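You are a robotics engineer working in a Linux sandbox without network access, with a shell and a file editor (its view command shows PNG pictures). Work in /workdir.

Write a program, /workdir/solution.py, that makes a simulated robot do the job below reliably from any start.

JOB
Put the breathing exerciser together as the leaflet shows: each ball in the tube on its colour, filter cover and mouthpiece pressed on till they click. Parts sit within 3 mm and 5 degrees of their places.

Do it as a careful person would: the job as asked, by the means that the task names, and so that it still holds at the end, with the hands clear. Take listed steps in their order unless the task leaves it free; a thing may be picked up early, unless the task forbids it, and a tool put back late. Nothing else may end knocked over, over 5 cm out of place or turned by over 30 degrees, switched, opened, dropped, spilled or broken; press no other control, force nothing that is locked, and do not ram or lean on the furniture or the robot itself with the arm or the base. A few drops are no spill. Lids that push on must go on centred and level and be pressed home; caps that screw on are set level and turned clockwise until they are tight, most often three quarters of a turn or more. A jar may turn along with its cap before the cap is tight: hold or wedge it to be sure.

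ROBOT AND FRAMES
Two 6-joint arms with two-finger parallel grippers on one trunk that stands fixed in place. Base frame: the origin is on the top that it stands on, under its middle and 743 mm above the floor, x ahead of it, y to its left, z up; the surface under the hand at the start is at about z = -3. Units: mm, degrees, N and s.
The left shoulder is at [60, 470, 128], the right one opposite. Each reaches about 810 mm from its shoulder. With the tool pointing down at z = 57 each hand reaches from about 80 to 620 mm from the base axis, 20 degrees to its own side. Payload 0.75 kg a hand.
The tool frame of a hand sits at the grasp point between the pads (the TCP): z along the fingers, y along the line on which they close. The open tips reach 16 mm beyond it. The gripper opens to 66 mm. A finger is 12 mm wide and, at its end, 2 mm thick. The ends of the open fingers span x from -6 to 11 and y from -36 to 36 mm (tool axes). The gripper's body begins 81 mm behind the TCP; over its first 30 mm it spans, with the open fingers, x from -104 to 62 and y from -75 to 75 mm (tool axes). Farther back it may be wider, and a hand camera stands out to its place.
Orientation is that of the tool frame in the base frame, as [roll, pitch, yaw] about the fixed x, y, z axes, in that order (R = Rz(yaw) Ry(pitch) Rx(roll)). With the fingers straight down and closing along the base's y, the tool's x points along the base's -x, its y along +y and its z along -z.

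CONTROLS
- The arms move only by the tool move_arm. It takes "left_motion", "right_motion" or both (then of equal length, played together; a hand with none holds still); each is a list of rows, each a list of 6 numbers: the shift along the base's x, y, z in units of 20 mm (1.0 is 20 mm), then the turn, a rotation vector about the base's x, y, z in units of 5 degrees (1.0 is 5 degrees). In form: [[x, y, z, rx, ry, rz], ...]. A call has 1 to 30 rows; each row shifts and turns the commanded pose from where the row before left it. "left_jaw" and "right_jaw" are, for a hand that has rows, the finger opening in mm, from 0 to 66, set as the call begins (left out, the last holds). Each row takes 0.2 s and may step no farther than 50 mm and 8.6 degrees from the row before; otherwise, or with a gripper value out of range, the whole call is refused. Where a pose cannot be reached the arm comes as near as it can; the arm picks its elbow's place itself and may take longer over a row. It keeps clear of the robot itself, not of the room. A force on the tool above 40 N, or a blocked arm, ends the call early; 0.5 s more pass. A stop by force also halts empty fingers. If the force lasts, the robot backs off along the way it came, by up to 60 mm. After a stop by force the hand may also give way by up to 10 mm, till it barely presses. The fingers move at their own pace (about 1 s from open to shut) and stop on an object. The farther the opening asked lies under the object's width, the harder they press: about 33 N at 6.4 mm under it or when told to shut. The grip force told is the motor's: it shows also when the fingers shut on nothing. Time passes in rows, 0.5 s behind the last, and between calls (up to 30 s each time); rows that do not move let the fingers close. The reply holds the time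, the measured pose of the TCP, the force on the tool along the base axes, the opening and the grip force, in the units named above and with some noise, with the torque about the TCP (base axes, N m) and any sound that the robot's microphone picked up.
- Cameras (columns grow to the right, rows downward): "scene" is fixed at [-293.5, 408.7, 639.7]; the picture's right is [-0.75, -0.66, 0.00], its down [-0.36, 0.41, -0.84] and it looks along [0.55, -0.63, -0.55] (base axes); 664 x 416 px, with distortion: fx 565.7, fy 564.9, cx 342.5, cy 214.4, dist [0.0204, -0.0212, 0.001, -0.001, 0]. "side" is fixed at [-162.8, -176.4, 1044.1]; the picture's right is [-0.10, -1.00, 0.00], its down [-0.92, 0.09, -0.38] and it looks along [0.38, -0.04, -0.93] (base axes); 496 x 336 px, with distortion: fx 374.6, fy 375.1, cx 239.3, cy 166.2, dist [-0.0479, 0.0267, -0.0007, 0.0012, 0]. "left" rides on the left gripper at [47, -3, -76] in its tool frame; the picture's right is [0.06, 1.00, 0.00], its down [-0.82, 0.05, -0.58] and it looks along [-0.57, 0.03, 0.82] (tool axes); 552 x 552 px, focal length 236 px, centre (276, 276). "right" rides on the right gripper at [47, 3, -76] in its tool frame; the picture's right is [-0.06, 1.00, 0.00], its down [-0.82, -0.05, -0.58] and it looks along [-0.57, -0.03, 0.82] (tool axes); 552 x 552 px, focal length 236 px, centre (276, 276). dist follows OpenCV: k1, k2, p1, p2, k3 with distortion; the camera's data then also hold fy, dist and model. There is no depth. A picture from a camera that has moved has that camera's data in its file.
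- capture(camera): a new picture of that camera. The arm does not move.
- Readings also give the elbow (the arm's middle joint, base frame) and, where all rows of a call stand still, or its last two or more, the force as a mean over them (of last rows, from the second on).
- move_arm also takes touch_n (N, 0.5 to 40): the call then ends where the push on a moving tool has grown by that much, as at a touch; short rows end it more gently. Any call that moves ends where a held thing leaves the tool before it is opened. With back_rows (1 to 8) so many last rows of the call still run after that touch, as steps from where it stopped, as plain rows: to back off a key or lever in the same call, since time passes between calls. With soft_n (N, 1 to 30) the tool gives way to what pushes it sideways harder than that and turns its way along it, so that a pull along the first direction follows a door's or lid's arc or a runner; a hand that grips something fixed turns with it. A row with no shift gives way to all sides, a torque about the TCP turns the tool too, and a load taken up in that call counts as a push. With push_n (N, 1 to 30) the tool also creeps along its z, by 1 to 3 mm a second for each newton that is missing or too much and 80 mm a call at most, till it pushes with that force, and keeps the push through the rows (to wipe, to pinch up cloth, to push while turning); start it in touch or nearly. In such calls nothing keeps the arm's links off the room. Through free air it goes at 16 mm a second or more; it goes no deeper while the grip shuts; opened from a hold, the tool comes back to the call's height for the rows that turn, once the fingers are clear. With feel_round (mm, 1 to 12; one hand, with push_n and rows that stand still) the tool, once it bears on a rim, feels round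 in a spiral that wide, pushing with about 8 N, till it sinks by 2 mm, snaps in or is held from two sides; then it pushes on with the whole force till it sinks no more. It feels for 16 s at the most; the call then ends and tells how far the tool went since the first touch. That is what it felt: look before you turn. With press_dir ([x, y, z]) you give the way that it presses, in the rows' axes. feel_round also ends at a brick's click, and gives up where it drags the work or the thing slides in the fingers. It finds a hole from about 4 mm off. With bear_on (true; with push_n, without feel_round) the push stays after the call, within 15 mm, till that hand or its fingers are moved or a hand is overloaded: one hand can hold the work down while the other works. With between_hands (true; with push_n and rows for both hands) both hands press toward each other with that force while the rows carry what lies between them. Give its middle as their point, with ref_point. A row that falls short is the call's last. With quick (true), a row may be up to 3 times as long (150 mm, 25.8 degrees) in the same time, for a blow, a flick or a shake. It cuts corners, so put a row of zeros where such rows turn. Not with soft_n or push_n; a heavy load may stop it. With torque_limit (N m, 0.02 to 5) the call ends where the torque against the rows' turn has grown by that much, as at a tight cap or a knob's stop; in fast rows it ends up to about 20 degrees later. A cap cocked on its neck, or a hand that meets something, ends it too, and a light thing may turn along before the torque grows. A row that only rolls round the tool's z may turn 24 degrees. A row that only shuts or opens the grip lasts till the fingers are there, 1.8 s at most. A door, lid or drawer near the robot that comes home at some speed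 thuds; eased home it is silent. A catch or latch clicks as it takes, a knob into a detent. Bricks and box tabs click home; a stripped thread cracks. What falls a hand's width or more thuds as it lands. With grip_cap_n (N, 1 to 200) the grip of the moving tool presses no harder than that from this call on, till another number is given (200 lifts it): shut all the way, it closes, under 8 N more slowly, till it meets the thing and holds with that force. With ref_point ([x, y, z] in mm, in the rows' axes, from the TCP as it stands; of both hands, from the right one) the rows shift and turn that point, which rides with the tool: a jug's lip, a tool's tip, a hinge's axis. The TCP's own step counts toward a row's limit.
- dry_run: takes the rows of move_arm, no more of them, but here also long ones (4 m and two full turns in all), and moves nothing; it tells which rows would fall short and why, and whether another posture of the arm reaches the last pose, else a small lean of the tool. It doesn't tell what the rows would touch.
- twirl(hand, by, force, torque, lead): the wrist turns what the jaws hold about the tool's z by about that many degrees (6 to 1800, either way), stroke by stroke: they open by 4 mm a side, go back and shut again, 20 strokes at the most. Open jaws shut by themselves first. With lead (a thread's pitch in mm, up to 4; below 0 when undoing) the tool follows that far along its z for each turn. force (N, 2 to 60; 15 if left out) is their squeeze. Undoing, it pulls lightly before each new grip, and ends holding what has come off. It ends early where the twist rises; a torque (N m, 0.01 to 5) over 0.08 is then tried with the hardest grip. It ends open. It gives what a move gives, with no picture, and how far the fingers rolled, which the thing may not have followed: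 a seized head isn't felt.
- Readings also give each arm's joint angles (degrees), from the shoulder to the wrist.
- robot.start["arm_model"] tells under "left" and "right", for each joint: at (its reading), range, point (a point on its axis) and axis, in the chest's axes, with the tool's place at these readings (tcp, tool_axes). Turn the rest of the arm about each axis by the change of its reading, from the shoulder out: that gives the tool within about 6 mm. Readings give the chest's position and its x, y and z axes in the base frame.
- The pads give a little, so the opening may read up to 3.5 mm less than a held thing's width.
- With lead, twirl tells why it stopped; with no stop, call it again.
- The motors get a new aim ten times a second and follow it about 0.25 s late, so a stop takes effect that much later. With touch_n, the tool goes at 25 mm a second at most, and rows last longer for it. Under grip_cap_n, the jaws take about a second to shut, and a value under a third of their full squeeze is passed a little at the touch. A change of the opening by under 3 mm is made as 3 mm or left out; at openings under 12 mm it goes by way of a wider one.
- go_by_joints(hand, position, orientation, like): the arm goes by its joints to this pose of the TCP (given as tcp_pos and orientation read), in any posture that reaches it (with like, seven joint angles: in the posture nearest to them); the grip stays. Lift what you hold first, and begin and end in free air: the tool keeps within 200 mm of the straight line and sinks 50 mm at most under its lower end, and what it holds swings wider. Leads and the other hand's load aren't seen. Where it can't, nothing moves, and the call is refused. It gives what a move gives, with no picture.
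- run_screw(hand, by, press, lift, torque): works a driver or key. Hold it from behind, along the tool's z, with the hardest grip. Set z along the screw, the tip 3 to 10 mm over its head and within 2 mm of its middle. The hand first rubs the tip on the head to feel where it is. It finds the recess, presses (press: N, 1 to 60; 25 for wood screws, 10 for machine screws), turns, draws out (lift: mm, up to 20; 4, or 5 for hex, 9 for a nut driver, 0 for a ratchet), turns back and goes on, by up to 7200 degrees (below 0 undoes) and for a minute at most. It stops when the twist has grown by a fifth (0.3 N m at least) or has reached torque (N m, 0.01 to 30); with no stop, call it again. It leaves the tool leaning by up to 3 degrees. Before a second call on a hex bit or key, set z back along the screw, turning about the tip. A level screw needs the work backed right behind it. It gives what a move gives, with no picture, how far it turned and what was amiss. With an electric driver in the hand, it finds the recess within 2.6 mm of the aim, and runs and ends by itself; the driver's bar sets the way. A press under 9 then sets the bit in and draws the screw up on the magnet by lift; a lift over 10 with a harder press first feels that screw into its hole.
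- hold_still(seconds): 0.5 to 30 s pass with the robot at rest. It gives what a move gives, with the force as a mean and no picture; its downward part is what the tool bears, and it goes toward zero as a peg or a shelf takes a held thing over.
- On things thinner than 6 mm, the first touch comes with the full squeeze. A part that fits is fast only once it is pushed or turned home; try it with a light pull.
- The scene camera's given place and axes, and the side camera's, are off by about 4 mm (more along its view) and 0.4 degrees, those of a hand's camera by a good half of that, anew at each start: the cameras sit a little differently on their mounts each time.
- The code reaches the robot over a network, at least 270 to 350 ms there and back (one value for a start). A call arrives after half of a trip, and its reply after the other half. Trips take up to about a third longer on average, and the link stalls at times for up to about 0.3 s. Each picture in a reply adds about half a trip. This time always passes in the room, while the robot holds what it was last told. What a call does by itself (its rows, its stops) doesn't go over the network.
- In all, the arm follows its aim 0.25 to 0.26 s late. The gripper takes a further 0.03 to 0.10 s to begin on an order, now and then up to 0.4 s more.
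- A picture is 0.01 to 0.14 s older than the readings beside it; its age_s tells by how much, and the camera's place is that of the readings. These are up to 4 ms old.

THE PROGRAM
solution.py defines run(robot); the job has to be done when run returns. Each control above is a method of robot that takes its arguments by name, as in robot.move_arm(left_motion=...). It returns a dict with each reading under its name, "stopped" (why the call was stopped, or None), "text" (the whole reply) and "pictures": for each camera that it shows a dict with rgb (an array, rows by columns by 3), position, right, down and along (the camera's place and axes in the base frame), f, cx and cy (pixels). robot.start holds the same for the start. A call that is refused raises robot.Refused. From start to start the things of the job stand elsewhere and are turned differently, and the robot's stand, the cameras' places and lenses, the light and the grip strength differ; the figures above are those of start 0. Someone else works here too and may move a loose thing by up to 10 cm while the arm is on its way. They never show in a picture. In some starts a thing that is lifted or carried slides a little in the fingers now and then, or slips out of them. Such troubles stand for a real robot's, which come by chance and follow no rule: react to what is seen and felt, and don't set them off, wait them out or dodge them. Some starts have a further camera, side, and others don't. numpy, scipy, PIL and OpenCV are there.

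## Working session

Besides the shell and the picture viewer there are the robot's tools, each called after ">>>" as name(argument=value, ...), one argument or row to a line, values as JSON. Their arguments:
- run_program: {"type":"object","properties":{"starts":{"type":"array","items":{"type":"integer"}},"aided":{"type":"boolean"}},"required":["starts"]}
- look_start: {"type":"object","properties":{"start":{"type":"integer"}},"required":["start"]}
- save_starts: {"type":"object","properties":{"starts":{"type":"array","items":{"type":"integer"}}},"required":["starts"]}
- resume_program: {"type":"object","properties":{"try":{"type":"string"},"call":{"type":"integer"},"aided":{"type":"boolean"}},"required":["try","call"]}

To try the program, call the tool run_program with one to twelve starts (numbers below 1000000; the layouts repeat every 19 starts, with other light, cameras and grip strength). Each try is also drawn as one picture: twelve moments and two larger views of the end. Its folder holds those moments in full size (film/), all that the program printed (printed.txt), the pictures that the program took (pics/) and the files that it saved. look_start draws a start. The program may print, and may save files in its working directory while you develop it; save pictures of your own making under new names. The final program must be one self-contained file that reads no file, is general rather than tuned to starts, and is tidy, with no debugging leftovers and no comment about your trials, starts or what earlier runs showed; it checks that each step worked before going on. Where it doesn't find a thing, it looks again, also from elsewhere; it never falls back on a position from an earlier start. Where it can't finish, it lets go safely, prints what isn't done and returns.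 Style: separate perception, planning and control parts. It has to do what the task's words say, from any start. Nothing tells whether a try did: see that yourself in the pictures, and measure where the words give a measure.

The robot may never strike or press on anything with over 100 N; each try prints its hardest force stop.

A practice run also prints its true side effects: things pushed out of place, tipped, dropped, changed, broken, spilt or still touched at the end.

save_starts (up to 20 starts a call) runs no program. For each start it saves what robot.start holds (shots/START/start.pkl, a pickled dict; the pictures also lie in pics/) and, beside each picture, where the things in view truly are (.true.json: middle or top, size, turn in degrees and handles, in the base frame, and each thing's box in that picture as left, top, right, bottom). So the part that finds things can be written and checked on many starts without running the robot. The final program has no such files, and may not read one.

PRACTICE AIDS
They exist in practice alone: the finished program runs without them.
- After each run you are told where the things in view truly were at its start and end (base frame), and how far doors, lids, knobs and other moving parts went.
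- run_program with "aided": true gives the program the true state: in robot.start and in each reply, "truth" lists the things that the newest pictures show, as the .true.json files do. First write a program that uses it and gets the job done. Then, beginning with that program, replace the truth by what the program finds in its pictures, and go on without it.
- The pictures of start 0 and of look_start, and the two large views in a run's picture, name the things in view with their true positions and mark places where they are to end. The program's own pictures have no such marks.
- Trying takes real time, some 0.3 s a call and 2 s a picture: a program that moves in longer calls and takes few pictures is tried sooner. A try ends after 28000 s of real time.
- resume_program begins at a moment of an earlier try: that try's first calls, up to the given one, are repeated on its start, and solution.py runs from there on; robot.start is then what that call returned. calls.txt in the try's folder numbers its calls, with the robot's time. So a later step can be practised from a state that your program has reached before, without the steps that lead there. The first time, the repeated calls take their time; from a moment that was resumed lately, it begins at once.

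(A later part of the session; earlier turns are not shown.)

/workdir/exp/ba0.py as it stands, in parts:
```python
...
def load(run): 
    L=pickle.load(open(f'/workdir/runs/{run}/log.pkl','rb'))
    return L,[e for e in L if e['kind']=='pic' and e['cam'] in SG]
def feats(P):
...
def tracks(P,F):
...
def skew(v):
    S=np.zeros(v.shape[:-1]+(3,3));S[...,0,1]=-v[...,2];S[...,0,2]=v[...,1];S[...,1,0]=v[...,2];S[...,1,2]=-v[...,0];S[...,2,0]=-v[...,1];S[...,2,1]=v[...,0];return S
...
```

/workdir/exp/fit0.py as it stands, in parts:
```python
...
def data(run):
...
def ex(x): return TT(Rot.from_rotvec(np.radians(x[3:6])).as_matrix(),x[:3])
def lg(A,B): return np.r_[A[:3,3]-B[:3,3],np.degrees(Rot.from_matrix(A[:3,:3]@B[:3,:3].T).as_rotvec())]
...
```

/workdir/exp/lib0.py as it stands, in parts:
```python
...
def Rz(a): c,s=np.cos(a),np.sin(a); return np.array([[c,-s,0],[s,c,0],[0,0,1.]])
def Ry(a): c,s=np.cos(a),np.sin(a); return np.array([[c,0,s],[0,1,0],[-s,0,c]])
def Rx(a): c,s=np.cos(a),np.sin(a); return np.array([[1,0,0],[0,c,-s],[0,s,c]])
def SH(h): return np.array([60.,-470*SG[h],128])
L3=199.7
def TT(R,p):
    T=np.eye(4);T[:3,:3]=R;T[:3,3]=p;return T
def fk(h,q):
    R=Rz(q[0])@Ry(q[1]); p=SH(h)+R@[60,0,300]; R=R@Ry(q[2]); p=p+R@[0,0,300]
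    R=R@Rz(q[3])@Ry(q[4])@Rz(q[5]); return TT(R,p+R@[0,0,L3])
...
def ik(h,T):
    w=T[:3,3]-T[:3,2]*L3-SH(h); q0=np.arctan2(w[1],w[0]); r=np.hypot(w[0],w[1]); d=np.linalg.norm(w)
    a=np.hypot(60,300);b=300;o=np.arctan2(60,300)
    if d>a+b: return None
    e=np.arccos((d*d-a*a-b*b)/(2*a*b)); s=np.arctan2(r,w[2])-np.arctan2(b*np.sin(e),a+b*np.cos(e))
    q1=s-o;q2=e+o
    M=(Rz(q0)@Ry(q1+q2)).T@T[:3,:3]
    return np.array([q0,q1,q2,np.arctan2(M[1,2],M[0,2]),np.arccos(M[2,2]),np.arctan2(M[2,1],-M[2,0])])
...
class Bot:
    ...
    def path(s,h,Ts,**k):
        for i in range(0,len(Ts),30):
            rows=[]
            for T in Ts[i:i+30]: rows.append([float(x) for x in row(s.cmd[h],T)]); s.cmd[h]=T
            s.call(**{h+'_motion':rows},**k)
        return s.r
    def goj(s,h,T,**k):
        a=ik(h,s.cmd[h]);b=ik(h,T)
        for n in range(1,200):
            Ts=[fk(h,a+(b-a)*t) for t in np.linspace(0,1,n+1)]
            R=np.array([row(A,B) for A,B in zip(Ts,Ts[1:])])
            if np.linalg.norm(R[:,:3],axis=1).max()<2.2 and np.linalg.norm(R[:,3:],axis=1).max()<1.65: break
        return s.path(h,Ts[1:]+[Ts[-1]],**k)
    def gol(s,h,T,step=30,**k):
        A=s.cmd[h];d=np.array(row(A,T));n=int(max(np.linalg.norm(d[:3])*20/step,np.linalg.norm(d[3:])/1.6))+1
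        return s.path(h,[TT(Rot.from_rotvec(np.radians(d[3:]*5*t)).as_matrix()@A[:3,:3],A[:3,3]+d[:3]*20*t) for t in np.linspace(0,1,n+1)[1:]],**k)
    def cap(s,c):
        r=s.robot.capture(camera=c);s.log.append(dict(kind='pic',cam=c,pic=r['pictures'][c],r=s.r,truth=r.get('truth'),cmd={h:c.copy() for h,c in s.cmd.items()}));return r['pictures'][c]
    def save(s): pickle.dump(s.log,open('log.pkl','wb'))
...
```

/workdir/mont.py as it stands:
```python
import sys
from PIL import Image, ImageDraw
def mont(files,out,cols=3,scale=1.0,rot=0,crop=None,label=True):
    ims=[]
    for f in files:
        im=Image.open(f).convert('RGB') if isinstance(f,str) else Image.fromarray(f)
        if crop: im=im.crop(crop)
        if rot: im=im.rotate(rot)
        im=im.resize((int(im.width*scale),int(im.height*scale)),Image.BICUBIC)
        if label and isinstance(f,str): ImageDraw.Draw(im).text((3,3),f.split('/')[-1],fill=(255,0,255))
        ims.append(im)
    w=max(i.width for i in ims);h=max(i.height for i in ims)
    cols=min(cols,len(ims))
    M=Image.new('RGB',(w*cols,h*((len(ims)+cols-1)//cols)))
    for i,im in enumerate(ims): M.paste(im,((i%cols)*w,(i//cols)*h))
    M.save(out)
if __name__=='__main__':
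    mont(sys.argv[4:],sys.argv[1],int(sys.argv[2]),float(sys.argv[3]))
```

```bash
cd /workdir; cat > exp/ba1.py <<'EOF'
from fit0 import *
# kinematic BA with optional extra terms
def getTracks(run):
    f=f'/workdir/runs/{run}/tr.pkl'
    if not os.path.exists(f):
        L,P=load(run);F=feats(P);tr=tracks(P,F)
        ci=np.array([i for g in tr for i,_ in g]);pi=np.array([k for k,g in enumerate(tr) for _ in g]);uv=np.array([F[i][0][x] for g in tr for i,x in g]);sz=np.array([F[i][2][x] for g in tr for i,x in g])
        pickle.dump((ci,pi,uv,sz),open(f,'wb'))
    return pickle.load(open(f,'rb'))
NP=54
def pose(d,y):
    q0=d['q'];q=q0+np.radians(y[:6]+y[12:18]*d['g']+y[18:24]*np.sign(d['dq'])+y[24:30]*np.sin(q0)+y[30:36]*np.cos(q0)+y[48:54]*np.tanh(d['g']/0.03));l=y[36:42]
    R=Rx(np.radians(y[42]))@Ry(np.radians(y[43]))@Rz(q[0])@Ry(q[1]); p=SH(d['h'])+l[:3]+R@[60,0,300+l[4]]; R=R@Ry(q[2]); p=p+R@[0,0,300+l[5]]
    R=R@Rz(q[3])@Ry(q[4])@Rz(q[5]);M=d['M'].copy();M[:3,3]+=y[6:9];M[:3,:3]=Rot.from_rotvec(np.radians(y[9:12])).as_matrix()@M[:3,:3]
    return TT(R,p+R@[0,0,L3])@M
def kba(D,tr,pri,free,x=None,X=None,its=14):
    ci,pi,uv,sz=tr;n=len(D);m=pi.max()+1;first=x is None
    x=np.zeros(2*NP+6*n) if x is None else x.copy()
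    pr=1/np.r_[pri,pri,np.tile([free]*3+[free*0.15]*3,n)]**2
    for it in range(its):
        T=np.zeros((n,4,4));JP=np.zeros((6*n,len(x)))
        for i,d in enumerate(D):
            k=int(d['h']=='right')*NP;y=x[k:k+NP];t=pose(d,y)
            for j in np.nonzero(pri>1e-3)[0]:
                z=y.copy();z[j]+=1e-4;JP[6*i:6*i+6,k+j]=lg(pose(d,z),t)/1e-4
            JP[6*i:6*i+6,2*NP+6*i:2*NP+6*i+6]=np.eye(6);JP[6*i+3:6*i+6]*=np.pi/180
            e=x[2*NP+6*i:][:6];T[i]=TT(ex(e)[:3,:3]@t[:3,:3],t[:3,3]+e[:3])
        if X is None or (first and it in(6,9)):
            dd=np.einsum('nij,nj->ni',T[ci,:3,:3],np.c_[(uv-276)/236.5,np.ones(len(uv))]);dd/=np.linalg.norm(dd,axis=1)[:,None]
            t=np.where(dd[:,2]<-0.3,T[ci,2,3]/-np.minimum(dd[:,2],-0.3),1000);Xs=T[ci,:3,3]+dd*t[:,None]
            Q=np.eye(3)-dd[:,:,None]*dd[:,None,:]*(0.97 if X is None else 0.99999);A=np.zeros((m,3,3));b=np.zeros((m,3));np.add.at(A,pi,Q);np.add.at(b,pi,(Q@Xs[:,:,None])[:,:,0]);X=np.linalg.solve(A,b[:,:,None])[:,:,0]
        sc=max(0.45,20*0.6**it) if first else 0.45
        R=T[ci,:3,:3];v=X[pi]-T[ci,:3,3];c=np.einsum('nji,nj->ni',R,v);z=np.maximum(c[:,2],20);xy=c[:,:2]/z[:,None];r=xy*236.5+276-uv
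        e=np.linalg.norm(r,axis=1);s=np.maximum(1,sz/4);w=1/(1+(e/s/sc)**2)**0.7/s*(c[:,2]>20)/0.3
        Dm=np.zeros((len(r),2,3));Dm[:,0,0]=Dm[:,1,1]=1;Dm[:,:,2]=-xy;Dm*=(236.5/z*w)[:,None,None]
        JX=Dm@R.transpose(0,2,1);JC=np.concatenate([-JX,JX@skew(v)],2)
        N=len(r);rows=np.arange(2*N).reshape(N,2,1)
        def mk(J,cols,nc): return sp.csr_matrix((J.ravel(),(np.broadcast_to(rows,J.shape).ravel(),np.broadcast_to(cols[:,None,:],J.shape).ravel())),(2*N,nc))
        A=mk(JC,ci[:,None]*6+np.arange(6),6*n);B=mk(JX,pi[:,None]*3+np.arange(3),3*m);rr=(r*w[:,None]).ravel()
        V=np.zeros((m,3,3));np.add.at(V,pi,JX.transpose(0,2,1)@JX);V+=np.eye(3)*(1/(3*np.linalg.norm(X-[300,0,250],axis=1))**2)[:,None,None]
        Vi=sp.bsr_matrix((np.linalg.inv(V),np.arange(m),np.arange(m+1))).tocsr()
        W=A.T@B;H=JP.T@(A.T@A-W@Vi@W.T).toarray()@JP;g=JP.T@(A.T@rr-W@(Vi@(B.T@rr)))
        dx=-np.linalg.solve(H+np.diag(pr),g+pr*x);dX=-(Vi@(B.T@rr+W.T@(JP@dx))).reshape(m,3)
        lim=0.3*np.linalg.norm(X-[300,0,250],axis=1);dX*=np.minimum(1,lim/(1e-9+np.linalg.norm(dX,axis=1)))[:,None]
        X=X+dX;x+=dx
    print('  median %.4f cost %.1f'%(np.median(e),np.log1p((np.minimum(e/s,3)/0.45)**2).sum()))
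    return x,X,T,np.sqrt(np.diag(np.linalg.inv(H+np.diag(pr))))
def prior(mode):
    o=1e-5
    return np.array([3]*6+[2]*3+[.25]*3+[1 if 'c' in mode else o]*6+[1 if 'd' in mode else o]*6+[1 if 'w' in mode else o]*12+[3 if 's' in mode else o]*3+[3 if 'l' in mode else o]*3+[1 if 't' in mode else o]*2+[o]*4+[o]*3+[1 if 'b' in mode else o]*3)
if __name__=='__main__':
  for run in sys.argv[1:]:
    D=data(run);tr=getTracks(run);print(run)
    x,X,T,s=kba(D,tr,prior(''),1e-4,its=22);print(x[:12],x[NP:NP+12],sep='\n')
    for mode,free in (('c',1e-4),('cdb',1e-4),('cw',1e-4),('cslt',1e-4),('c',0.4)):
        print(mode,free);y,Y,T,s=kba(D,tr,prior(mode),free,x,X,8)
        a=np.c_[y[:NP].reshape(-1,6),y[NP:2*NP].reshape(-1,6),s[:NP].reshape(-1,6)];print(a[np.abs(a).max(1)>0.003]);print(y[2*NP:].reshape(-1,6).std(0))
    pickle.dump((T,Y,y),open(f'/workdir/runs/{run}/kba.pkl','wb'))
EOF
cd exp; export OMP_NUM_THREADS=1 OPENBLAS_NUM_THREADS=1; python3 ba1.py 003_start1 003_start2 & python3 ba1.py 003_start8 003_start10 > /tmp/o; wait; cat /tmp/o
```

```text
003_start1
  median 0.6597 cost 21144.0
[ 2.28 -0.42  0.28 -2.52  3.41  1.9   3.36 -0.03  1.81  0.06  0.01  0.01]
[-1.34 -0.5  -0.39  4.39 -0.24  1.86 -2.53 -1.59 -3.4  -0.17  0.03  0.03]
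c 0.0001
  median 0.6181 cost 20434.5
[[ 2.07 -0.68 -0.09 -2.57  3.55  1.77 -1.14 -0.88  0.4   4.5  -0.25  2.17  0.01  0.03  0.07  0.01  0.01  0.25]
 [ 3.22 -0.22  1.19  0.05  0.04  0.01 -2.66 -1.52 -3.81 -0.18  0.05  0.03  0.06  0.22  0.18  0.    0.01  0.25]
 [ 0.    0.02  0.13 -0.15 -0.56  2.34  0.    0.01 -0.16  0.11 -0.28  2.41  1.    0.    0.02  0.02  0.03  0.22]]
[0. 0. 0. 0. 0. 0.]
cdb 0.0001
  median 0.5975 cost 20305.8
[[ 2.08 -0.74 -0.21 -2.56  3.52  1.74 -1.15 -0.88 -0.27  4.51 -0.24  2.12  0.01  0.03  0.07  0.01  0.01  0.25]
 [ 3.02 -0.29  1.22  0.04  0.07  0.01 -2.75 -1.64 -3.67 -0.2   0.07  0.03  0.07  0.22  0.19  0.    0.01  0.25]
 [ 0.    0.03  0.18 -0.05 -0.57  2.39  0.    0.02  0.03  0.36 -0.13  0.94  1.    0.    0.02  0.04  0.04  0.76]
 [ 0.    0.    0.02  0.01  0.04 -0.01 -0.01 -0.   -0.01 -0.   -0.    0.    0.    0.    0.    0.    0.    0.  ]
 [ 0.    0.    0.   -0.    0.03  0.    0.    0.    0.   -0.03 -0.03  0.08  0.    0.    0.    0.    0.01  0.03]]
[0. 0. 0. 0. 0. 0.]
cw 0.0001
  median 0.5458 cost 19579.8
[[ 2.59 -2.02  0.73 -2.69  3.32  1.55 -1.92 -1.94  0.46  4.98  0.2   2.44  0.13  0.19  0.26  0.08  0.07  0.25]
 [ 3.16 -0.37  1.46  0.03  0.03  0.01 -2.24 -1.25 -3.   -0.15  0.07  0.03  0.08  0.22  0.25  0.    0.01  0.25]
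 [ 0.    0.25 -0.03  0.37 -0.02  0.09  0.    0.22 -0.13 -1.3  -1.21  1.5   1.    0.05  0.08  0.08  0.07  0.31]
 [ 0.83 -1.02 -0.2   0.36  0.29  0.01  1.04 -1.   -0.02 -0.82 -0.29 -0.02  0.11  0.31  0.06  0.05  0.07  0.01]
 [-0.03  0.02 -0.14  0.17 -0.11  0.01  0.09 -0.27  0.12 -0.46  0.46 -0.03  0.07  0.12  0.03  0.08  0.03  0.01]]
[0. 0. 0. 0. 0. 0.]
cslt 0.0001
  median 0.5080 cost 18914.8
[[ 1.75 -0.32 -0.32 -2.72  3.31  1.18 -0.5   0.02 -0.8   4.46 -0.47  2.53  0.25  0.07  0.08  0.01  0.01  0.25]
 [ 2.64 -0.26 -0.89  0.08  0.12  0.01 -2.68 -1.1  -1.74 -0.13  0.01  0.03  0.17  0.21  0.47  0.    0.01  0.25]
 [ 0.    0.03  0.15 -0.26  0.04  1.05  0.   -0.03 -0.   -0.34  0.03  0.57  1.    0.    0.02  0.05  0.04  0.21]
 [ 0.08  2.54 -0.16  0.   -2.98 -1.69 -0.08 -2.54  0.16  0.   -0.53 -0.35  2.97  2.58  2.9   3.    0.99  0.96]
 [ 0.18 -0.31  0.    0.    0.    0.    0.11  0.31  0.    0.    0.    0.    0.25  0.69  0.    0.    0.    0.  ]]
[0. 0. 0. 0. 0. 0.]
c 0.4
  median 0.4300 cost 17880.0
[[ 1.77 -0.7   1.19 -2.49  3.49  1.56 -0.99 -0.93  3.41  4.58 -0.12  2.44  0.03  0.09  0.39  0.03  0.04  0.25]
 [ 1.95 -0.45  3.92 -0.01  0.11  0.02 -3.38 -1.48 -0.19 -0.15  0.02  0.03  0.16  0.23  0.55  0.01  0.01  0.25]
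 [ 0.    0.01 -0.25 -0.38 -0.32  0.52  0.   -0.02 -1.1   0.08  0.32  0.79  1.    0.01  0.12  0.1   0.14  0.55]]
[0.47 0.42 0.38 0.05 0.05 0.06]
003_start2
  median 0.5553 cost 17482.2
[ 1.74 -0.37 -0.65 -4.07 -0.45 -2.03 -0.08  0.71  0.65  0.15  0.   -0.02]
[ 1.31 -0.27  0.01 -3.32 -3.05  4.31  3.69 -0.21 -2.21 -0.1  -0.14  0.04]
c 0.0001
  median 0.5304 cost 17133.9
[[ 1.74 -0.59 -0.29 -4.07 -0.45 -2.01  1.39 -0.41 -2.13 -3.37 -2.93  4.38  0.01  0.03  0.1   0.01  0.01  0.25]
 [ 0.07  0.65  0.04  0.14 -0.   -0.02  3.74 -0.1  -2.59 -0.09 -0.15  0.03  0.06  0.2   0.21  0.    0.01  0.25]
 [ 0.    0.02 -0.08 -0.16 -0.    0.5   0.    0.03  0.63  0.07 -0.48  1.79  1.    0.    0.03  0.02  0.04  0.18]]
[0. 0. 0. 0. 0. 0.]
cdb 0.0001
  median 0.5259 cost 17087.1
[[ 1.75 -0.55 -0.45 -4.08 -0.62 -2.01  1.38 -0.31 -1.54 -3.37 -2.92  4.37  0.01  0.03  0.11  0.01  0.04  0.25]
 [ 0.    0.63  0.13  0.13  0.   -0.02  3.72 -0.02 -2.56 -0.08 -0.15  0.03  0.07  0.2   0.23  0.    0.01  0.25]
 [ 0.    0.01 -0.04 -0.15 -0.08 -1.14  0.    0.01  0.45  0.16 -0.6  -0.12  1.    0.    0.03  0.03  0.04  0.75]
 [-0.   -0.01 -0.01 -0.   -0.   -0.01 -0.   -0.01 -0.03  0.01 -0.02 -0.    0.    0.    0.    0.    0.    0.  ]
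 [ 0.    0.    0.   -0.    0.19  0.07  0.    0.    0.   -0.01  0.02  0.08  0.    0.    0.    0.    0.04  0.03]]
[0. 0. 0. 0. 0. 0.]
cw 0.0001
  median 0.5093 cost 16812.4
[[ 1.43 -1.72  2.54 -4.09 -0.86 -2.11  1.09 -1.07 -0.7  -3.09 -2.16  4.5   0.11  0.22  0.32  0.06  0.08  0.25]
 [ 0.45  0.61 -2.76  0.14  0.01 -0.02  3.95 -0.06 -2.28 -0.09 -0.16  0.03  0.08  0.21  0.29  0.    0.01  0.25]
 [ 0.    0.65 -1.01 -0.64  0.04  0.17  0.    0.2   0.05 -0.57 -0.26  1.74  1.    0.07  0.1   0.07  0.08  0.27]
 [-0.25 -4.15  0.12 -0.17  0.12  0.01  0.54 -0.67  0.5  -0.36 -0.5  -0.02  0.1   0.38  0.06  0.04  0.07  0.01]
 [-0.15 -1.38  0.44 -0.02  0.36 -0.03 -0.11 -0.4  -0.17 -0.24 -0.09 -0.01  0.06  0.15  0.03  0.06  0.03  0.01]]
[0. 0. 0. 0. 0. 0.]
cslt 0.0001
  median 0.5151 cost 16861.4
[[ 1.57 -0.13 -0.38 -4.03 -0.63 -2.02  1.46 -0.5  -1.23 -3.25 -2.86  4.56  0.26  0.07  0.11  0.01  0.02  0.25]
 [-0.28  0.58  2.01  0.13  0.01 -0.02  3.75 -0.12 -3.88 -0.11 -0.15  0.04  0.16  0.2   0.53  0.    0.01  0.25]
 [ 0.    0.01 -0.05  0.29  0.35 -0.49  0.    0.05  0.38  0.04 -0.22  1.21  1.    0.    0.03  0.06  0.04  0.2 ]
 [ 0.19  0.67  0.42  0.   -0.96 -0.32 -0.18 -0.66 -0.42  0.   -0.87  0.37  2.98  2.58  2.9   3.    1.01  0.97]
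 [-0.63  0.06  0.    0.    0.    0.   -0.13 -0.06  0.    0.    0.    0.    0.25  0.69  0.    0.    0.    0.  ]]
[0. 0. 0. 0. 0. 0.]
c 0.4
  median 0.4560 cost 16084.0
[[ 1.75 -0.84 -0.71 -4.05 -0.49 -2.04  1.45 -0.37 -2.22 -3.43 -2.94  4.39  0.03  0.09  0.45  0.03  0.04  0.25]
 [-0.09  0.8   0.48  0.15  0.02 -0.02  3.9  -0.05 -3.08 -0.09 -0.17  0.03  0.17  0.22  0.64  0.01  0.01  0.25]
 [ 0.    0.02  0.08 -0.18  0.15  0.49  0.    0.03  0.65 -0.12 -0.72  0.14  1.    0.01  0.13  0.08  0.17  0.51]]
[0.26 0.34 0.25 0.04 0.04 0.04]
003_start8
  median 0.4843 cost 14478.2
[-1.94  0.44 -0.35  3.91 -1.61 -3.55 -0.2  -0.04  1.16 -0.05  0.07 -0.02]
[-0.6   0.46 -0.69  0.76  1.75 -0.61  1.06  1.79 -1.61 -0.01  0.13 -0.03]
c 0.0001
  median 0.4695 cost 14248.2
[[-1.89  0.42 -0.59  3.91 -1.59 -3.47 -0.65  0.59 -0.85  0.77  1.7  -0.62  0.01  0.04  0.12  0.01  0.02  0.25]
 [-0.18  0.05  2.44 -0.04  0.05 -0.02  1.04  1.76 -0.84 -0.01  0.12 -0.03  0.06  0.2   0.23  0.01  0.01  0.25]
 [ 0.    0.    0.07  0.4   0.24 -0.59  0.   -0.01  0.04  0.07  0.08  0.41  1.    0.    0.03  0.03  0.05  0.37]]
[0. 0. 0. 0. 0. 0.]
cdb 0.0001
  median 0.4666 cost 14220.5
[[-1.9   0.42 -0.5   3.91 -1.61 -3.48 -0.64  0.57 -0.74  0.76  1.71 -0.61  0.01  0.04  0.14  0.01  0.02  0.25]
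 [-0.23  0.08  2.68 -0.04  0.05 -0.02  0.96  1.76 -0.57 -0.01  0.13 -0.03  0.07  0.2   0.25  0.01  0.01  0.25]
 [ 0.    0.    0.05  0.39  0.32  0.21  0.   -0.    0.    0.1   0.1  -0.4   1.    0.    0.04  0.04  0.06  0.96]
 [-0.    0.   -0.   -0.01 -0.   -0.   -0.   -0.    0.    0.    0.   -0.    0.    0.    0.    0.    0.    0.  ]
 [ 0.    0.    0.   -0.   -0.01 -0.02  0.    0.    0.    0.    0.01  0.06  0.    0.    0.    0.    0.01  0.04]]
[0. 0. 0. 0. 0. 0.]
cw 0.0001
  median 0.4618 cost 14167.5
[[-1.62  0.93 -1.37  3.87 -1.42 -3.4  -1.12  1.1  -0.89  1.09  1.72 -0.69  0.15  0.33  0.44  0.11  0.13  0.25]
 [-0.09  0.1   1.32 -0.03  0.05 -0.02  1.04  1.67 -0.73 -0.02  0.12 -0.03  0.08  0.2   0.4   0.01  0.01  0.25]
 [ 0.   -0.06  0.28  0.61  0.18  0.25  0.   -0.15 -0.    0.54  0.39 -0.17  1.    0.1   0.14  0.12  0.13  0.42]
 [ 0.11  0.32  0.11  0.06 -0.26 -0.01  0.34  0.85  0.2   0.23 -0.01 -0.02  0.14  0.54  0.09  0.07  0.12  0.01]
 [-0.3  -0.08 -0.01  0.06 -0.15 -0.01  0.18  0.06 -0.21 -0.34 -0.26 -0.    0.09  0.17  0.05  0.12  0.05  0.01]]
[0. 0. 0. 0. 0. 0.]
cslt 0.0001
  median 0.4591 cost 14163.9
[[-1.74  0.06 -0.34  3.93 -1.52 -3.36 -0.72  0.33 -0.55  0.73  1.74 -0.74  0.26  0.09  0.14  0.01  0.02  0.25]
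 [-0.07  0.    1.47 -0.06  0.04 -0.02  1.05  1.69 -0.72 -0.02  0.14 -0.03  0.16  0.2   0.56  0.01  0.01  0.25]
 [ 0.    0.01  0.03  0.26  0.08  0.28  0.   -0.02 -0.03 -0.1  -0.16  0.47  1.    0.01  0.04  0.09  0.07  0.38]
 [-0.15 -0.8  -0.01  0.   -0.32 -0.07  0.14  0.8   0.01  0.    1.05  0.64  2.97  2.58  2.9   3.    1.01  0.97]
 [ 0.16 -0.01  0.    0.    0.    0.   -0.13  0.    0.    0.    0.    0.    0.25  0.69  0.    0.    0.    0.  ]]
[0. 0. 0. 0. 0. 0.]
c 0.4
  median 0.4312 cost 13840.2
[[-1.85  0.33 -0.42  3.94 -1.61 -3.42 -0.67  0.69 -1.43  0.77  1.68 -0.63  0.03  0.11  0.51  0.03  0.05  0.25]
 [-0.2   0.06  2.28 -0.04  0.03 -0.02  0.97  1.68 -0.99 -0.03  0.13 -0.03  0.17  0.22  0.67  0.02  0.02  0.25]
 [ 0.    0.01  0.05  0.32  0.18 -0.21  0.   -0.01  0.19 -0.12 -0.13  0.39  1.    0.01  0.15  0.11  0.18  0.67]]
[0.17 0.15 0.18 0.02 0.02 0.02]
003_start10
  median 0.5727 cost 18703.9
[ 1.82 -0.4   0.34 -3.78 -1.46 -1.51 -0.56 -2.04  2.23 -0.03  0.06  0.02]
[-1.47 -0.15 -0.34  3.83 -1.6  -1.18 -1.24 -1.91 -0.84  0.04  0.29  0.02]
c 0.0001
  median 0.5577 cost 18489.2
[[ 1.85 -0.4   0.29 -3.79 -1.4  -1.52 -1.51  0.03 -0.12  3.85 -1.48 -1.27  0.01  0.02  0.06  0.01  0.01  0.25]
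 [-0.56 -2.15  1.53 -0.05  0.07  0.02 -1.16 -1.91 -1.55  0.04  0.29  0.02  0.06  0.2   0.18  0.01  0.01  0.25]
 [ 0.    0.   -0.01 -0.26 -0.19  0.96  0.   -0.02 -0.12 -0.26 -0.21  1.13  1.    0.    0.02  0.02  0.03  0.19]]
[0. 0. 0. 0. 0. 0.]
cdb 0.0001
  median 0.5441 cost 18288.3
[[ 1.78 -0.51  0.4  -3.78 -1.39 -1.51 -1.43 -0.16  0.7   3.88 -1.54 -1.12  0.01  0.03  0.07  0.01  0.02  0.25]
 [-0.54 -2.16  1.75 -0.05  0.05  0.02 -1.24 -1.88 -1.33  0.04  0.31  0.02  0.06  0.2   0.19  0.01  0.01  0.25]
 [ 0.    0.01 -0.02 -0.12 -0.07  1.52  0.   -0.02 -0.34 -0.3   0.2  -0.7   1.    0.    0.02  0.03  0.04  0.76]
 [ 0.01 -0.01 -0.01  0.01  0.02 -0.02  0.01  0.   -0.01  0.   -0.01 -0.02  0.    0.    0.    0.    0.    0.  ]
 [ 0.    0.    0.   -0.01 -0.02 -0.02  0.    0.    0.    0.01 -0.03  0.04  0.    0.    0.    0.    0.02  0.03]]
[0. 0. 0. 0. 0. 0.]
cw 0.0001
  median 0.5228 cost 18041.5
[[ 1.5  -2.15  3.33 -4.02 -2.1  -1.6  -2.13 -1.73  1.78  4.43 -1.98 -0.98  0.1   0.19  0.28  0.05  0.06  0.25]
 [-0.85 -2.23  2.55 -0.05  0.06  0.02 -1.55 -1.72 -0.84  0.04  0.33  0.01  0.07  0.2   0.29  0.01  0.01  0.25]
 [ 0.    0.47 -0.89 -0.34  0.43  0.73  0.    0.47 -0.5  -0.54 -0.29  1.36  1.    0.06  0.09  0.07  0.07  0.28]
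 [-0.12 -2.67 -0.08 -0.07  0.55  0.01  0.77 -2.77 -0.26 -0.36  0.37 -0.04  0.09  0.31  0.05  0.04  0.06  0.01]
 [ 0.03 -0.42  0.09  0.24  0.22 -0.03  0.36 -0.82  0.42 -0.58  0.47  0.02  0.05  0.12  0.03  0.06  0.03  0.01]]
[0. 0. 0. 0. 0. 0.]
cslt 0.0001
  median 0.5109 cost 17936.7
[[ 1.51 -0.06  0.39 -3.83 -1.55 -1.75 -1.12  0.23 -0.27  3.89 -1.69 -0.91  0.26  0.07  0.09  0.01  0.02  0.25]
 [-0.7  -2.26  1.72 -0.04  0.09  0.02 -1.19 -1.66 -1.89  0.04  0.28  0.01  0.16  0.2   0.54  0.01  0.01  0.25]
 [ 0.   -0.   -0.05 -0.14  0.14  0.53  0.    0.02 -0.02  0.53  0.49  0.07  1.    0.    0.02  0.05  0.04  0.2 ]
 [ 0.02  1.56 -0.23  0.   -0.74 -0.42 -0.02 -1.56  0.24  0.   -2.33 -0.6   2.97  2.58  2.9   3.    1.    0.96]
 [-0.11 -0.01  0.    0.    0.    0.    0.53  0.01  0.    0.    0.    0.    0.25  0.69  0.    0.    0.    0.  ]]
[0. 0. 0. 0. 0. 0.]
c 0.4
  median 0.4599 cost 17322.6
[[ 1.7  -0.82  0.84 -3.72 -1.42 -1.53 -1.28 -0.21  1.45  3.86 -1.49 -1.04  0.03  0.09  0.44  0.03  0.04  0.25]
 [-0.72 -2.14  1.66 -0.06  0.09  0.02 -1.43 -1.79 -1.48  0.04  0.32  0.01  0.17  0.22  0.66  0.01  0.01  0.25]
 [ 0.    0.02 -0.09 -0.25  0.03  0.89  0.   -0.02 -0.58 -0.34  0.07  0.31  1.    0.01  0.13  0.09  0.16  0.53]]
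[0.37 0.25 0.23 0.03 0.03 0.04]
```

```bash
cd /workdir; cat > exp/ba2.py <<'EOF'
import ba1
from ba1 import *
def pose(d,y):
    q=d['q']+np.radians(y[42:48]*d['g']+y[48:54]*np.tanh(d['g']/0.03));E=y[:42].reshape(7,6);RR=Rot.from_rotvec(np.radians(E[:,3:])).as_matrix()
    R=np.eye(3);p=SH(d['h'])
    for k,(f,l) in enumerate(((Rz,[0,0,0]),(Ry,[60,0,300]),(Ry,[0,0,300]),(Rz,[0,0,0]),(Ry,[0,0,0]),(Rz,[0,0,L3]))):
        p=p+R@E[k,:3];R=R@RR[k]@f(q[k]);p=p+R@l
    M=d['M'].copy();M[:3,3]+=E[6,:3];M[:3,:3]=RR[6]@M[:3,:3]
    return TT(R,p)@M
ba1.pose=pose
def prior(a,b):
    E=np.array([[a]*3+[b]*3]*7,float);E[6]=[2,2,2,.2,.2,.2]
    for k,ax in enumerate((5,4,4,5,4,5)): E[k,ax]=3
    return np.r_[E.ravel(),[0.5]*6,[1e-5]*3,[0.1]*3]
for run in sys.argv[1:]:
    D=data(run);tr=getTracks(run);print(run)
    x,X,T,s=kba(D,tr,prior(2,0.5),1e-4,its=26)
    print(np.c_[x[:NP].reshape(-1,6),x[NP:2*NP].reshape(-1,6),s[:NP].reshape(-1,6)])
    y,Y,T,s=kba(D,tr,prior(2,0.5),0.4,x,X,8);print(y[2*NP:].reshape(-1,6).std(0))
    pickle.dump((T,Y,y),open(f'/workdir/runs/{run}/kba.pkl','wb'))
EOF
cd exp; export OMP_NUM_THREADS=1 OPENBLAS_NUM_THREADS=1; python3 ba2.py 003_start1 003_start2 & python3 ba2.py 003_start8 003_start10 > /tmp/o; wait; cat /tmp/o
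```

```text
003_start1
  median 0.4512 cost 18234.3
[[ 0.03  1.77 -0.13  0.   -0.27  1.5  -0.03 -1.77  0.14  0.13  0.27 -0.22  1.99  1.79  1.92  0.21  0.35  0.52]
 [-1.99  0.07 -0.13 -0.01  0.21  0.04 -1.97 -0.45  0.14  0.06  0.62 -0.01  0.55  1.64  1.92  0.03  0.38  0.49]
 [-0.41  0.07 -2.24 -0.05 -0.18  0.15 -0.07 -0.45 -1.13 -0.   -1.19  0.14  1.94  1.64  0.83  0.02  0.49  0.02]
 [-0.02  0.07 -1.05  0.11  0.   -2.6  -0.36 -0.45 -0.2   0.38  0.07  4.23  1.59  1.64  1.46  0.04  0.31  0.49]
 [ 0.03 -0.19 -1.05 -0.    3.21 -0.07  1.39 -0.26 -0.2  -0.19 -0.46  0.12  0.38  1.42  1.46  0.03  0.49  0.49]
 [-1.03 -0.19 -0.12  0.15  0.09  1.24  1.48 -0.26 -2.25 -0.16 -0.01  2.94  0.23  1.42  1.44  0.03  0.49  0.2 ]
 [ 2.53 -0.42 -0.12  0.04  0.12  0.01 -2.63 -1.11 -2.25 -0.16  0.03  0.02  0.14  0.17  1.44  0.    0.01  0.2 ]
 [ 0.   -0.01  0.09  0.09 -0.37  0.71  0.   -0.04 -0.01 -0.29 -0.25  0.02  0.5   0.    0.02  0.07  0.06  0.45]
 [ 0.    0.    0.   -0.02 -0.01 -0.02  0.    0.    0.   -0.    0.01  0.03  0.    0.    0.    0.    0.01  0.02]]
  median 0.4147 cost 17678.7
[0.14 0.16 0.18 0.02 0.02 0.02]
003_start2
  median 0.4937 cost 16673.1
[[ 0.08  0.36  0.43 -0.23 -0.09  1.34 -0.07 -0.36 -0.42 -0.21  0.09  1.46  1.99  1.79  1.92  0.21  0.35  0.52]
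 [-2.49  0.24  0.43 -0.02  0.08  0.04 -0.41 -0.06 -0.43  0.06 -0.46  0.04  0.64  1.64  1.92  0.03  0.38  0.49]
 [-0.    0.24 -0.41 -0.09 -0.85 -0.06 -0.18 -0.06 -1.01  0.01 -0.75 -0.05  1.94  1.64  0.85  0.02  0.5   0.03]
 [ 0.25  0.24  0.29 -0.24 -0.11 -3.91  0.78 -0.06 -0.04 -0.   -0.28 -3.2   1.59  1.64  1.46  0.05  0.31  0.49]
 [-0.33  0.73  0.29  0.08 -0.51 -0.11 -1.55  0.5  -0.04 -0.07 -2.76 -0.09  0.37  1.42  1.46  0.03  0.49  0.49]
 [-0.02  0.73  0.67  0.07 -0.01 -2.26  0.62  0.5  -2.18  0.13 -0.08  4.53  0.26  1.42  1.45  0.03  0.49  0.2 ]
 [-0.22  0.57  0.67  0.14  0.03 -0.01  3.82 -0.06 -2.18 -0.09 -0.13  0.02  0.14  0.16  1.45  0.01  0.01  0.2 ]
 [ 0.   -0.01  0.02  0.01  0.04  0.04  0.    0.03  0.25 -0.29 -0.28  0.06  0.5   0.    0.03  0.08  0.07  0.45]
 [ 0.    0.    0.   -0.   -0.02 -0.01  0.    0.    0.    0.   -0.    0.06  0.    0.    0.    0.    0.04  0.02]]
  median 0.4484 cost 16012.2
[0.19 0.24 0.19 0.03 0.04 0.03]
003_start8
  median 0.4542 cost 14106.0
[[-0.08 -0.88 -0.2   0.37  0.13 -2.    0.07  0.88  0.21 -0.17 -0.12 -0.85  1.99  1.79  1.92  0.22  0.35  0.53]
 [-1.22  1.28 -0.2   0.09 -0.16 -0.06 -0.84  0.31  0.21 -0.06  0.59 -0.02  0.8   1.66  1.92  0.06  0.39  0.49]
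 [-0.03  1.28 -0.34 -0.17 -0.63  0.03  0.5   0.31  2.08 -0.08 -0.44 -0.03  1.94  1.66  0.87  0.04  0.51  0.03]
 [ 0.2   1.28  0.15 -0.31 -0.07  3.94 -0.14  0.31  0.58 -0.1   0.03  0.69  1.6   1.66  1.46  0.07  0.31  0.49]
 [-0.24 -0.76  0.16  0.14 -1.49  0.11  0.56 -0.13  0.58  0.05  1.72  0.02  0.49  1.43  1.46  0.05  0.49  0.49]
 [-0.01 -0.76  0.14 -0.11 -0.04 -3.36  0.21 -0.13 -0.32 -0.18  0.05 -0.82  0.38  1.43  1.46  0.05  0.49  0.21]
 [ 0.07 -0.05  0.14 -0.08  0.04 -0.01  1.07  1.65 -0.32 -0.02  0.14 -0.02  0.14  0.17  1.46  0.01  0.01  0.2 ]
 [ 0.    0.01  0.12 -0.28 -0.06  0.1   0.   -0.05 -0.1  -0.02 -0.44 -0.05  0.5   0.01  0.05  0.12  0.12  0.49]
 [ 0.    0.    0.    0.   -0.04  0.02  0.    0.    0.   -0.01  0.01  0.04  0.    0.    0.    0.01  0.01  0.02]]
  median 0.4266 cost 13826.6
[0.13 0.13 0.15 0.02 0.02 0.02]
003_start10
  median 0.4961 cost 17738.3
[[ 0.01  0.86 -0.02 -0.41 -0.21  1.31 -0.01 -0.86  0.02  0.42  0.22 -1.04  1.99  1.79  1.92  0.21  0.35  0.52]
 [-3.29  0.14 -0.01 -0.08  0.32  0.04 -3.82  0.6   0.03 -0.01  0.61 -0.03  0.5   1.64  1.92  0.03  0.38  0.49]
 [-0.    0.14 -0.09 -0.01  0.16 -0.22 -0.27  0.6  -2.13 -0.06 -1.17 -0.09  1.94  1.64  0.84  0.02  0.49  0.02]
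 [ 0.06  0.14  0.13 -0.19 -0.02 -3.77 -0.12  0.6  -0.17 -0.16  0.01  3.61  1.59  1.64  1.46  0.04  0.31  0.49]
 [-0.82  0.44  0.13  0.2  -1.54 -0.11 -0.28 -0.12 -0.16  0.12 -1.66  0.1   0.34  1.42  1.46  0.03  0.49  0.49]
 [-0.48  0.44  1.14 -0.05 -0.04 -2.11 -0.52 -0.12 -1.92 -0.32 -0.05 -0.94  0.25  1.42  1.44  0.03  0.49  0.2 ]
 [-0.66 -2.36  1.14 -0.02  0.09  0.01 -0.97 -1.54 -1.92  0.05  0.28  0.01  0.13  0.16  1.44  0.01  0.01  0.2 ]
 [ 0.    0.    0.02  0.28  0.21  0.19  0.   -0.01  0.18  0.49 -0.03  0.07  0.5   0.    0.02  0.07  0.06  0.46]
 [ 0.    0.    0.   -0.01 -0.03  0.01  0.    0.    0.    0.    0.    0.01  0.    0.    0.    0.    0.02  0.02]]
  median 0.4565 cost 17275.0
[0.15 0.16 0.15 0.02 0.02 0.02]
```

```bash
cd /workdir; cat > exp/e2.py <<'EOF'
import os
OFF={'left':np.radians([1.6,-0.42,0.0,-2.6,3.3,1.3]),'right':np.radians([-0.7,-0.3,-0.5,4.45,-0.3,2.5])}
def rdg(h,T): return fk(h,ik(h,T)-OFF[h])
def tool(az,tilt,roll,p): return TT(Rz(np.radians(az))@Ry(np.radians(180-tilt))@Rz(np.radians(roll)),p)
def run(robot):
    print(os.cpu_count(),os.getcwd(),os.path.exists('/workdir/exp'))
    t=time.time();a=np.random.rand(1500,1500).astype('f');a@a;print('mm',time.time()-t,cv2.getNumThreads())
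    b=Bot(robot);tr={t['name']:t for t in robot.start['truth']}
    def go(h,T,**k): return b.goj(h,rdg(h,T),**k)
    def gl(h,T,**k): return b.gol(h,rdg(h,T),**k)
    def jaw(h,g,**k):
        r=b.path(h,[b.cmd[h]],**{h+'_jaw':g},**k);print('jaw',g,r[h+'_finger_gap'],r[h+'_grasp_force'],r['t'])
    h='right'
    go('left',tool(-70,40,0,[330,70,170]));b.cap('left')
    for name,yaw,z in (('filter cover',0,22),('filter',0,20),('top bridge',35,19),('mouthpiece',61,19)):
        c=tr[name]['centre'];
        go(h,tool(yaw,0,0,[c[0],c[1],150]),right_jaw=66);b.cap(h)
        go(h,tool(yaw,30,0,[c[0]-10,c[1],80]));b.cap(h)
        go(h,tool(yaw,0,0,[c[0],c[1],75]));b.cap(h)
        gl(h,tool(yaw,0,0,[c[0],c[1],z]),step=10);b.cap(h)
        jaw(h,0);b.cap(h)
        gl(h,tool(yaw,0,0,[c[0],c[1],150]));b.cap(h)
        for tilt,roll in((0,0),(0,90),(0,165),(50,90),(50,0)):
            go(h,tool(65,tilt,roll,[360,-30 if tilt else -60,170 if tilt else 110]));b.cap('left')
        print(name,[t for t in b.log[-1]['truth'] if t['name']==name],b.r['right_tcp_pos'])
        go(h,tool(yaw,0,0,[c[0],c[1],150]))
        gl(h,tool(yaw,0,0,[c[0],c[1],z]),step=10)
        jaw(h,66)
        gl(h,tool(yaw,0,0,[c[0],c[1],150]))
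    go('left',tool(-70,40,0,[300,140,230]))
    for g in (66,0):
      for roll in (-165,-90,-45,0,45,90,135):
        go(h,tool(65,0,roll,[360,-70,90]),right_jaw=g);b.cap('left')
    go(h,tool(30,0,0,[330,-170,100]))
    go('left',tool(-30,0,0,[306,283,200]));b.cap('left')
    go('left',tool(-30,0,0,[306,283,130]));b.cap('left')
    gl('left',tool(-30,0,0,[306,283,85]));b.cap('left');jaw('left',0);b.cap('left')
    gl('left',tool(-30,0,0,[306,283,230]));b.cap('left')
    go('left',tool(-70,0,0,[230,-40,200]));b.cap('left')
    go('left',tool(-70,0,0,[230,-40,130]));b.cap('left');b.cap('right')
    b.save()
EOF
cat exp/lib0.py exp/e2.py > solution.py
```

```text
(no output)
```

>>> run_program(
  starts=[1],
  aided=true,
)

```text
start 1: the program ran to its end; ended at 247 s after 152 calls; force stops 0; side effects: breath tube1 is still touched; picture: runs/004_start1/film.png
truly, at the start (base frame, mm): exerciser base middle [254.0, -63.0, 11.0], turned -19.0 degrees; clear tube middle [254.0, 370.0, 48.0], turned -140.0 degrees; red ball middle [232.0, 156.0, 8.0], turned -46.0 degrees; clear tube middle [306.0, 283.0, 48.0], turned -60.0 degrees; yellow ball middle [372.0, 71.0, 8.0], turned 158.0 degrees; clear tube middle [230.0, 262.0, 48.0], turned 172.0 degrees; green ball middle [410.0, 14.0, 8.0], turned 54.0 degrees; top bridge middle [466.0, -92.0, 9.0], turned -145.0 degrees; filter middle [390.0, -223.0, 10.0], turned 136.0 degrees; filter cover middle [256.0, -257.0, 20.0], turned 135.0 degrees; mouthpiece middle [317.0, -362.0, 11.0], turned 61.0 degrees; drying board middle [471.0, 295.0, 9.0], turned -93.0 degrees; exerciser leaflet middle [657.0, 36.0, 130.0], turned -93.0 degrees
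truly, at the end (base frame, mm): exerciser base middle [254.0, -63.0, 11.0], turned -19.0 degrees; clear tube middle [254.0, 370.0, 48.0], turned -140.0 degrees; red ball middle [232.0, 156.0, 8.0], turned -46.0 degrees; clear tube middle [226.0, -32.0, 74.0], turned -100.0 degrees; yellow ball middle [372.0, 71.0, 8.0], turned 158.0 degrees; clear tube middle [230.0, 262.0, 48.0], turned 172.0 degrees; green ball middle [410.0, 14.0, 8.0], turned 54.0 degrees; top bridge middle [467.0, -97.0, 9.0], turned -144.0 degrees; filter middle [391.0, -231.0, 10.0], turned 137.0 degrees; filter cover middle [255.0, -264.0, 20.0], turned 135.0 degrees; mouthpiece middle [314.0, -361.0, 11.0], turned 136.0 degrees; exerciser leaflet middle [657.0, 36.0, 130.0], turned -93.0 degrees; drying board middle [471.0, 295.0, 9.0], turned -93.0 degrees
2 /workdir/runs/004_start1 True
mm 0.0718390941619873 2
jaw 0 37.8 28.2 15.8
filter cover [{'name': 'filter cover', 'centre': [360.0, -34.0, 155.0], 'size': [40.0, 40.0, 44.0], 'yaw': -171.0, 'tilt': 48, 'foot_top_z': [119.0, 191.0]}] [351.8, -33.9, 147.5]
jaw 66 65.9 0.0 45.4
jaw 0 22.3 28.1 58.7
filter [{'name': 'filter', 'centre': [363.0, -30.0, 153.0], 'size': [24.0, 24.0, 24.0], 'yaw': -170.0, 'tilt': 49, 'foot_top_z': [133.0, 174.0]}] [351.8, -34.4, 148.4]
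jaw 66 65.9 0.2 88.2
jaw 0 37.4 27.7 101.7
top bridge [{'name': 'top bridge', 'centre': [361.0, -29.0, 157.0], 'size': [132.0, 38.0, 22.0], 'yaw': -114.0, 'tilt': 49, 'foot_top_z': [100.0, 215.0]}] [351.1, -33.9, 148.0]
jaw 66 65.9 0.0 130.1
jaw 0 24.5 28.1 144.6
mouthpiece [{'name': 'mouthpiece', 'centre': [362.0, -28.0, 157.0], 'size': [29.0, 29.0, 50.0], 'yaw': -120.0, 'tilt': 45, 'foot_top_z': [129.0, 185.0]}] [350.5, -34.0, 149.3]
jaw 66 65.9 0.0 173.9
jaw 0 27.0 27.6 238.7
```

```bash
cd /workdir; F=($(ls runs/004_start1/pics/*.png | grep -v 000_)); echo ${#F[@]}; python3 mont.py tmp/a.png 4 0.88 ${F[@]:1:11} ${F[@]:12:5}; python3 mont.py tmp/b.png 4 0.88 ${F[@]:23:11} ${F[@]:35:5};  python3 mont.py tmp/c.png 4 0.88 ${F[@]:45:14};  python3 mont.py tmp/d.png 3 1.15 ${F[@]:59:9}
```

```text
67
```

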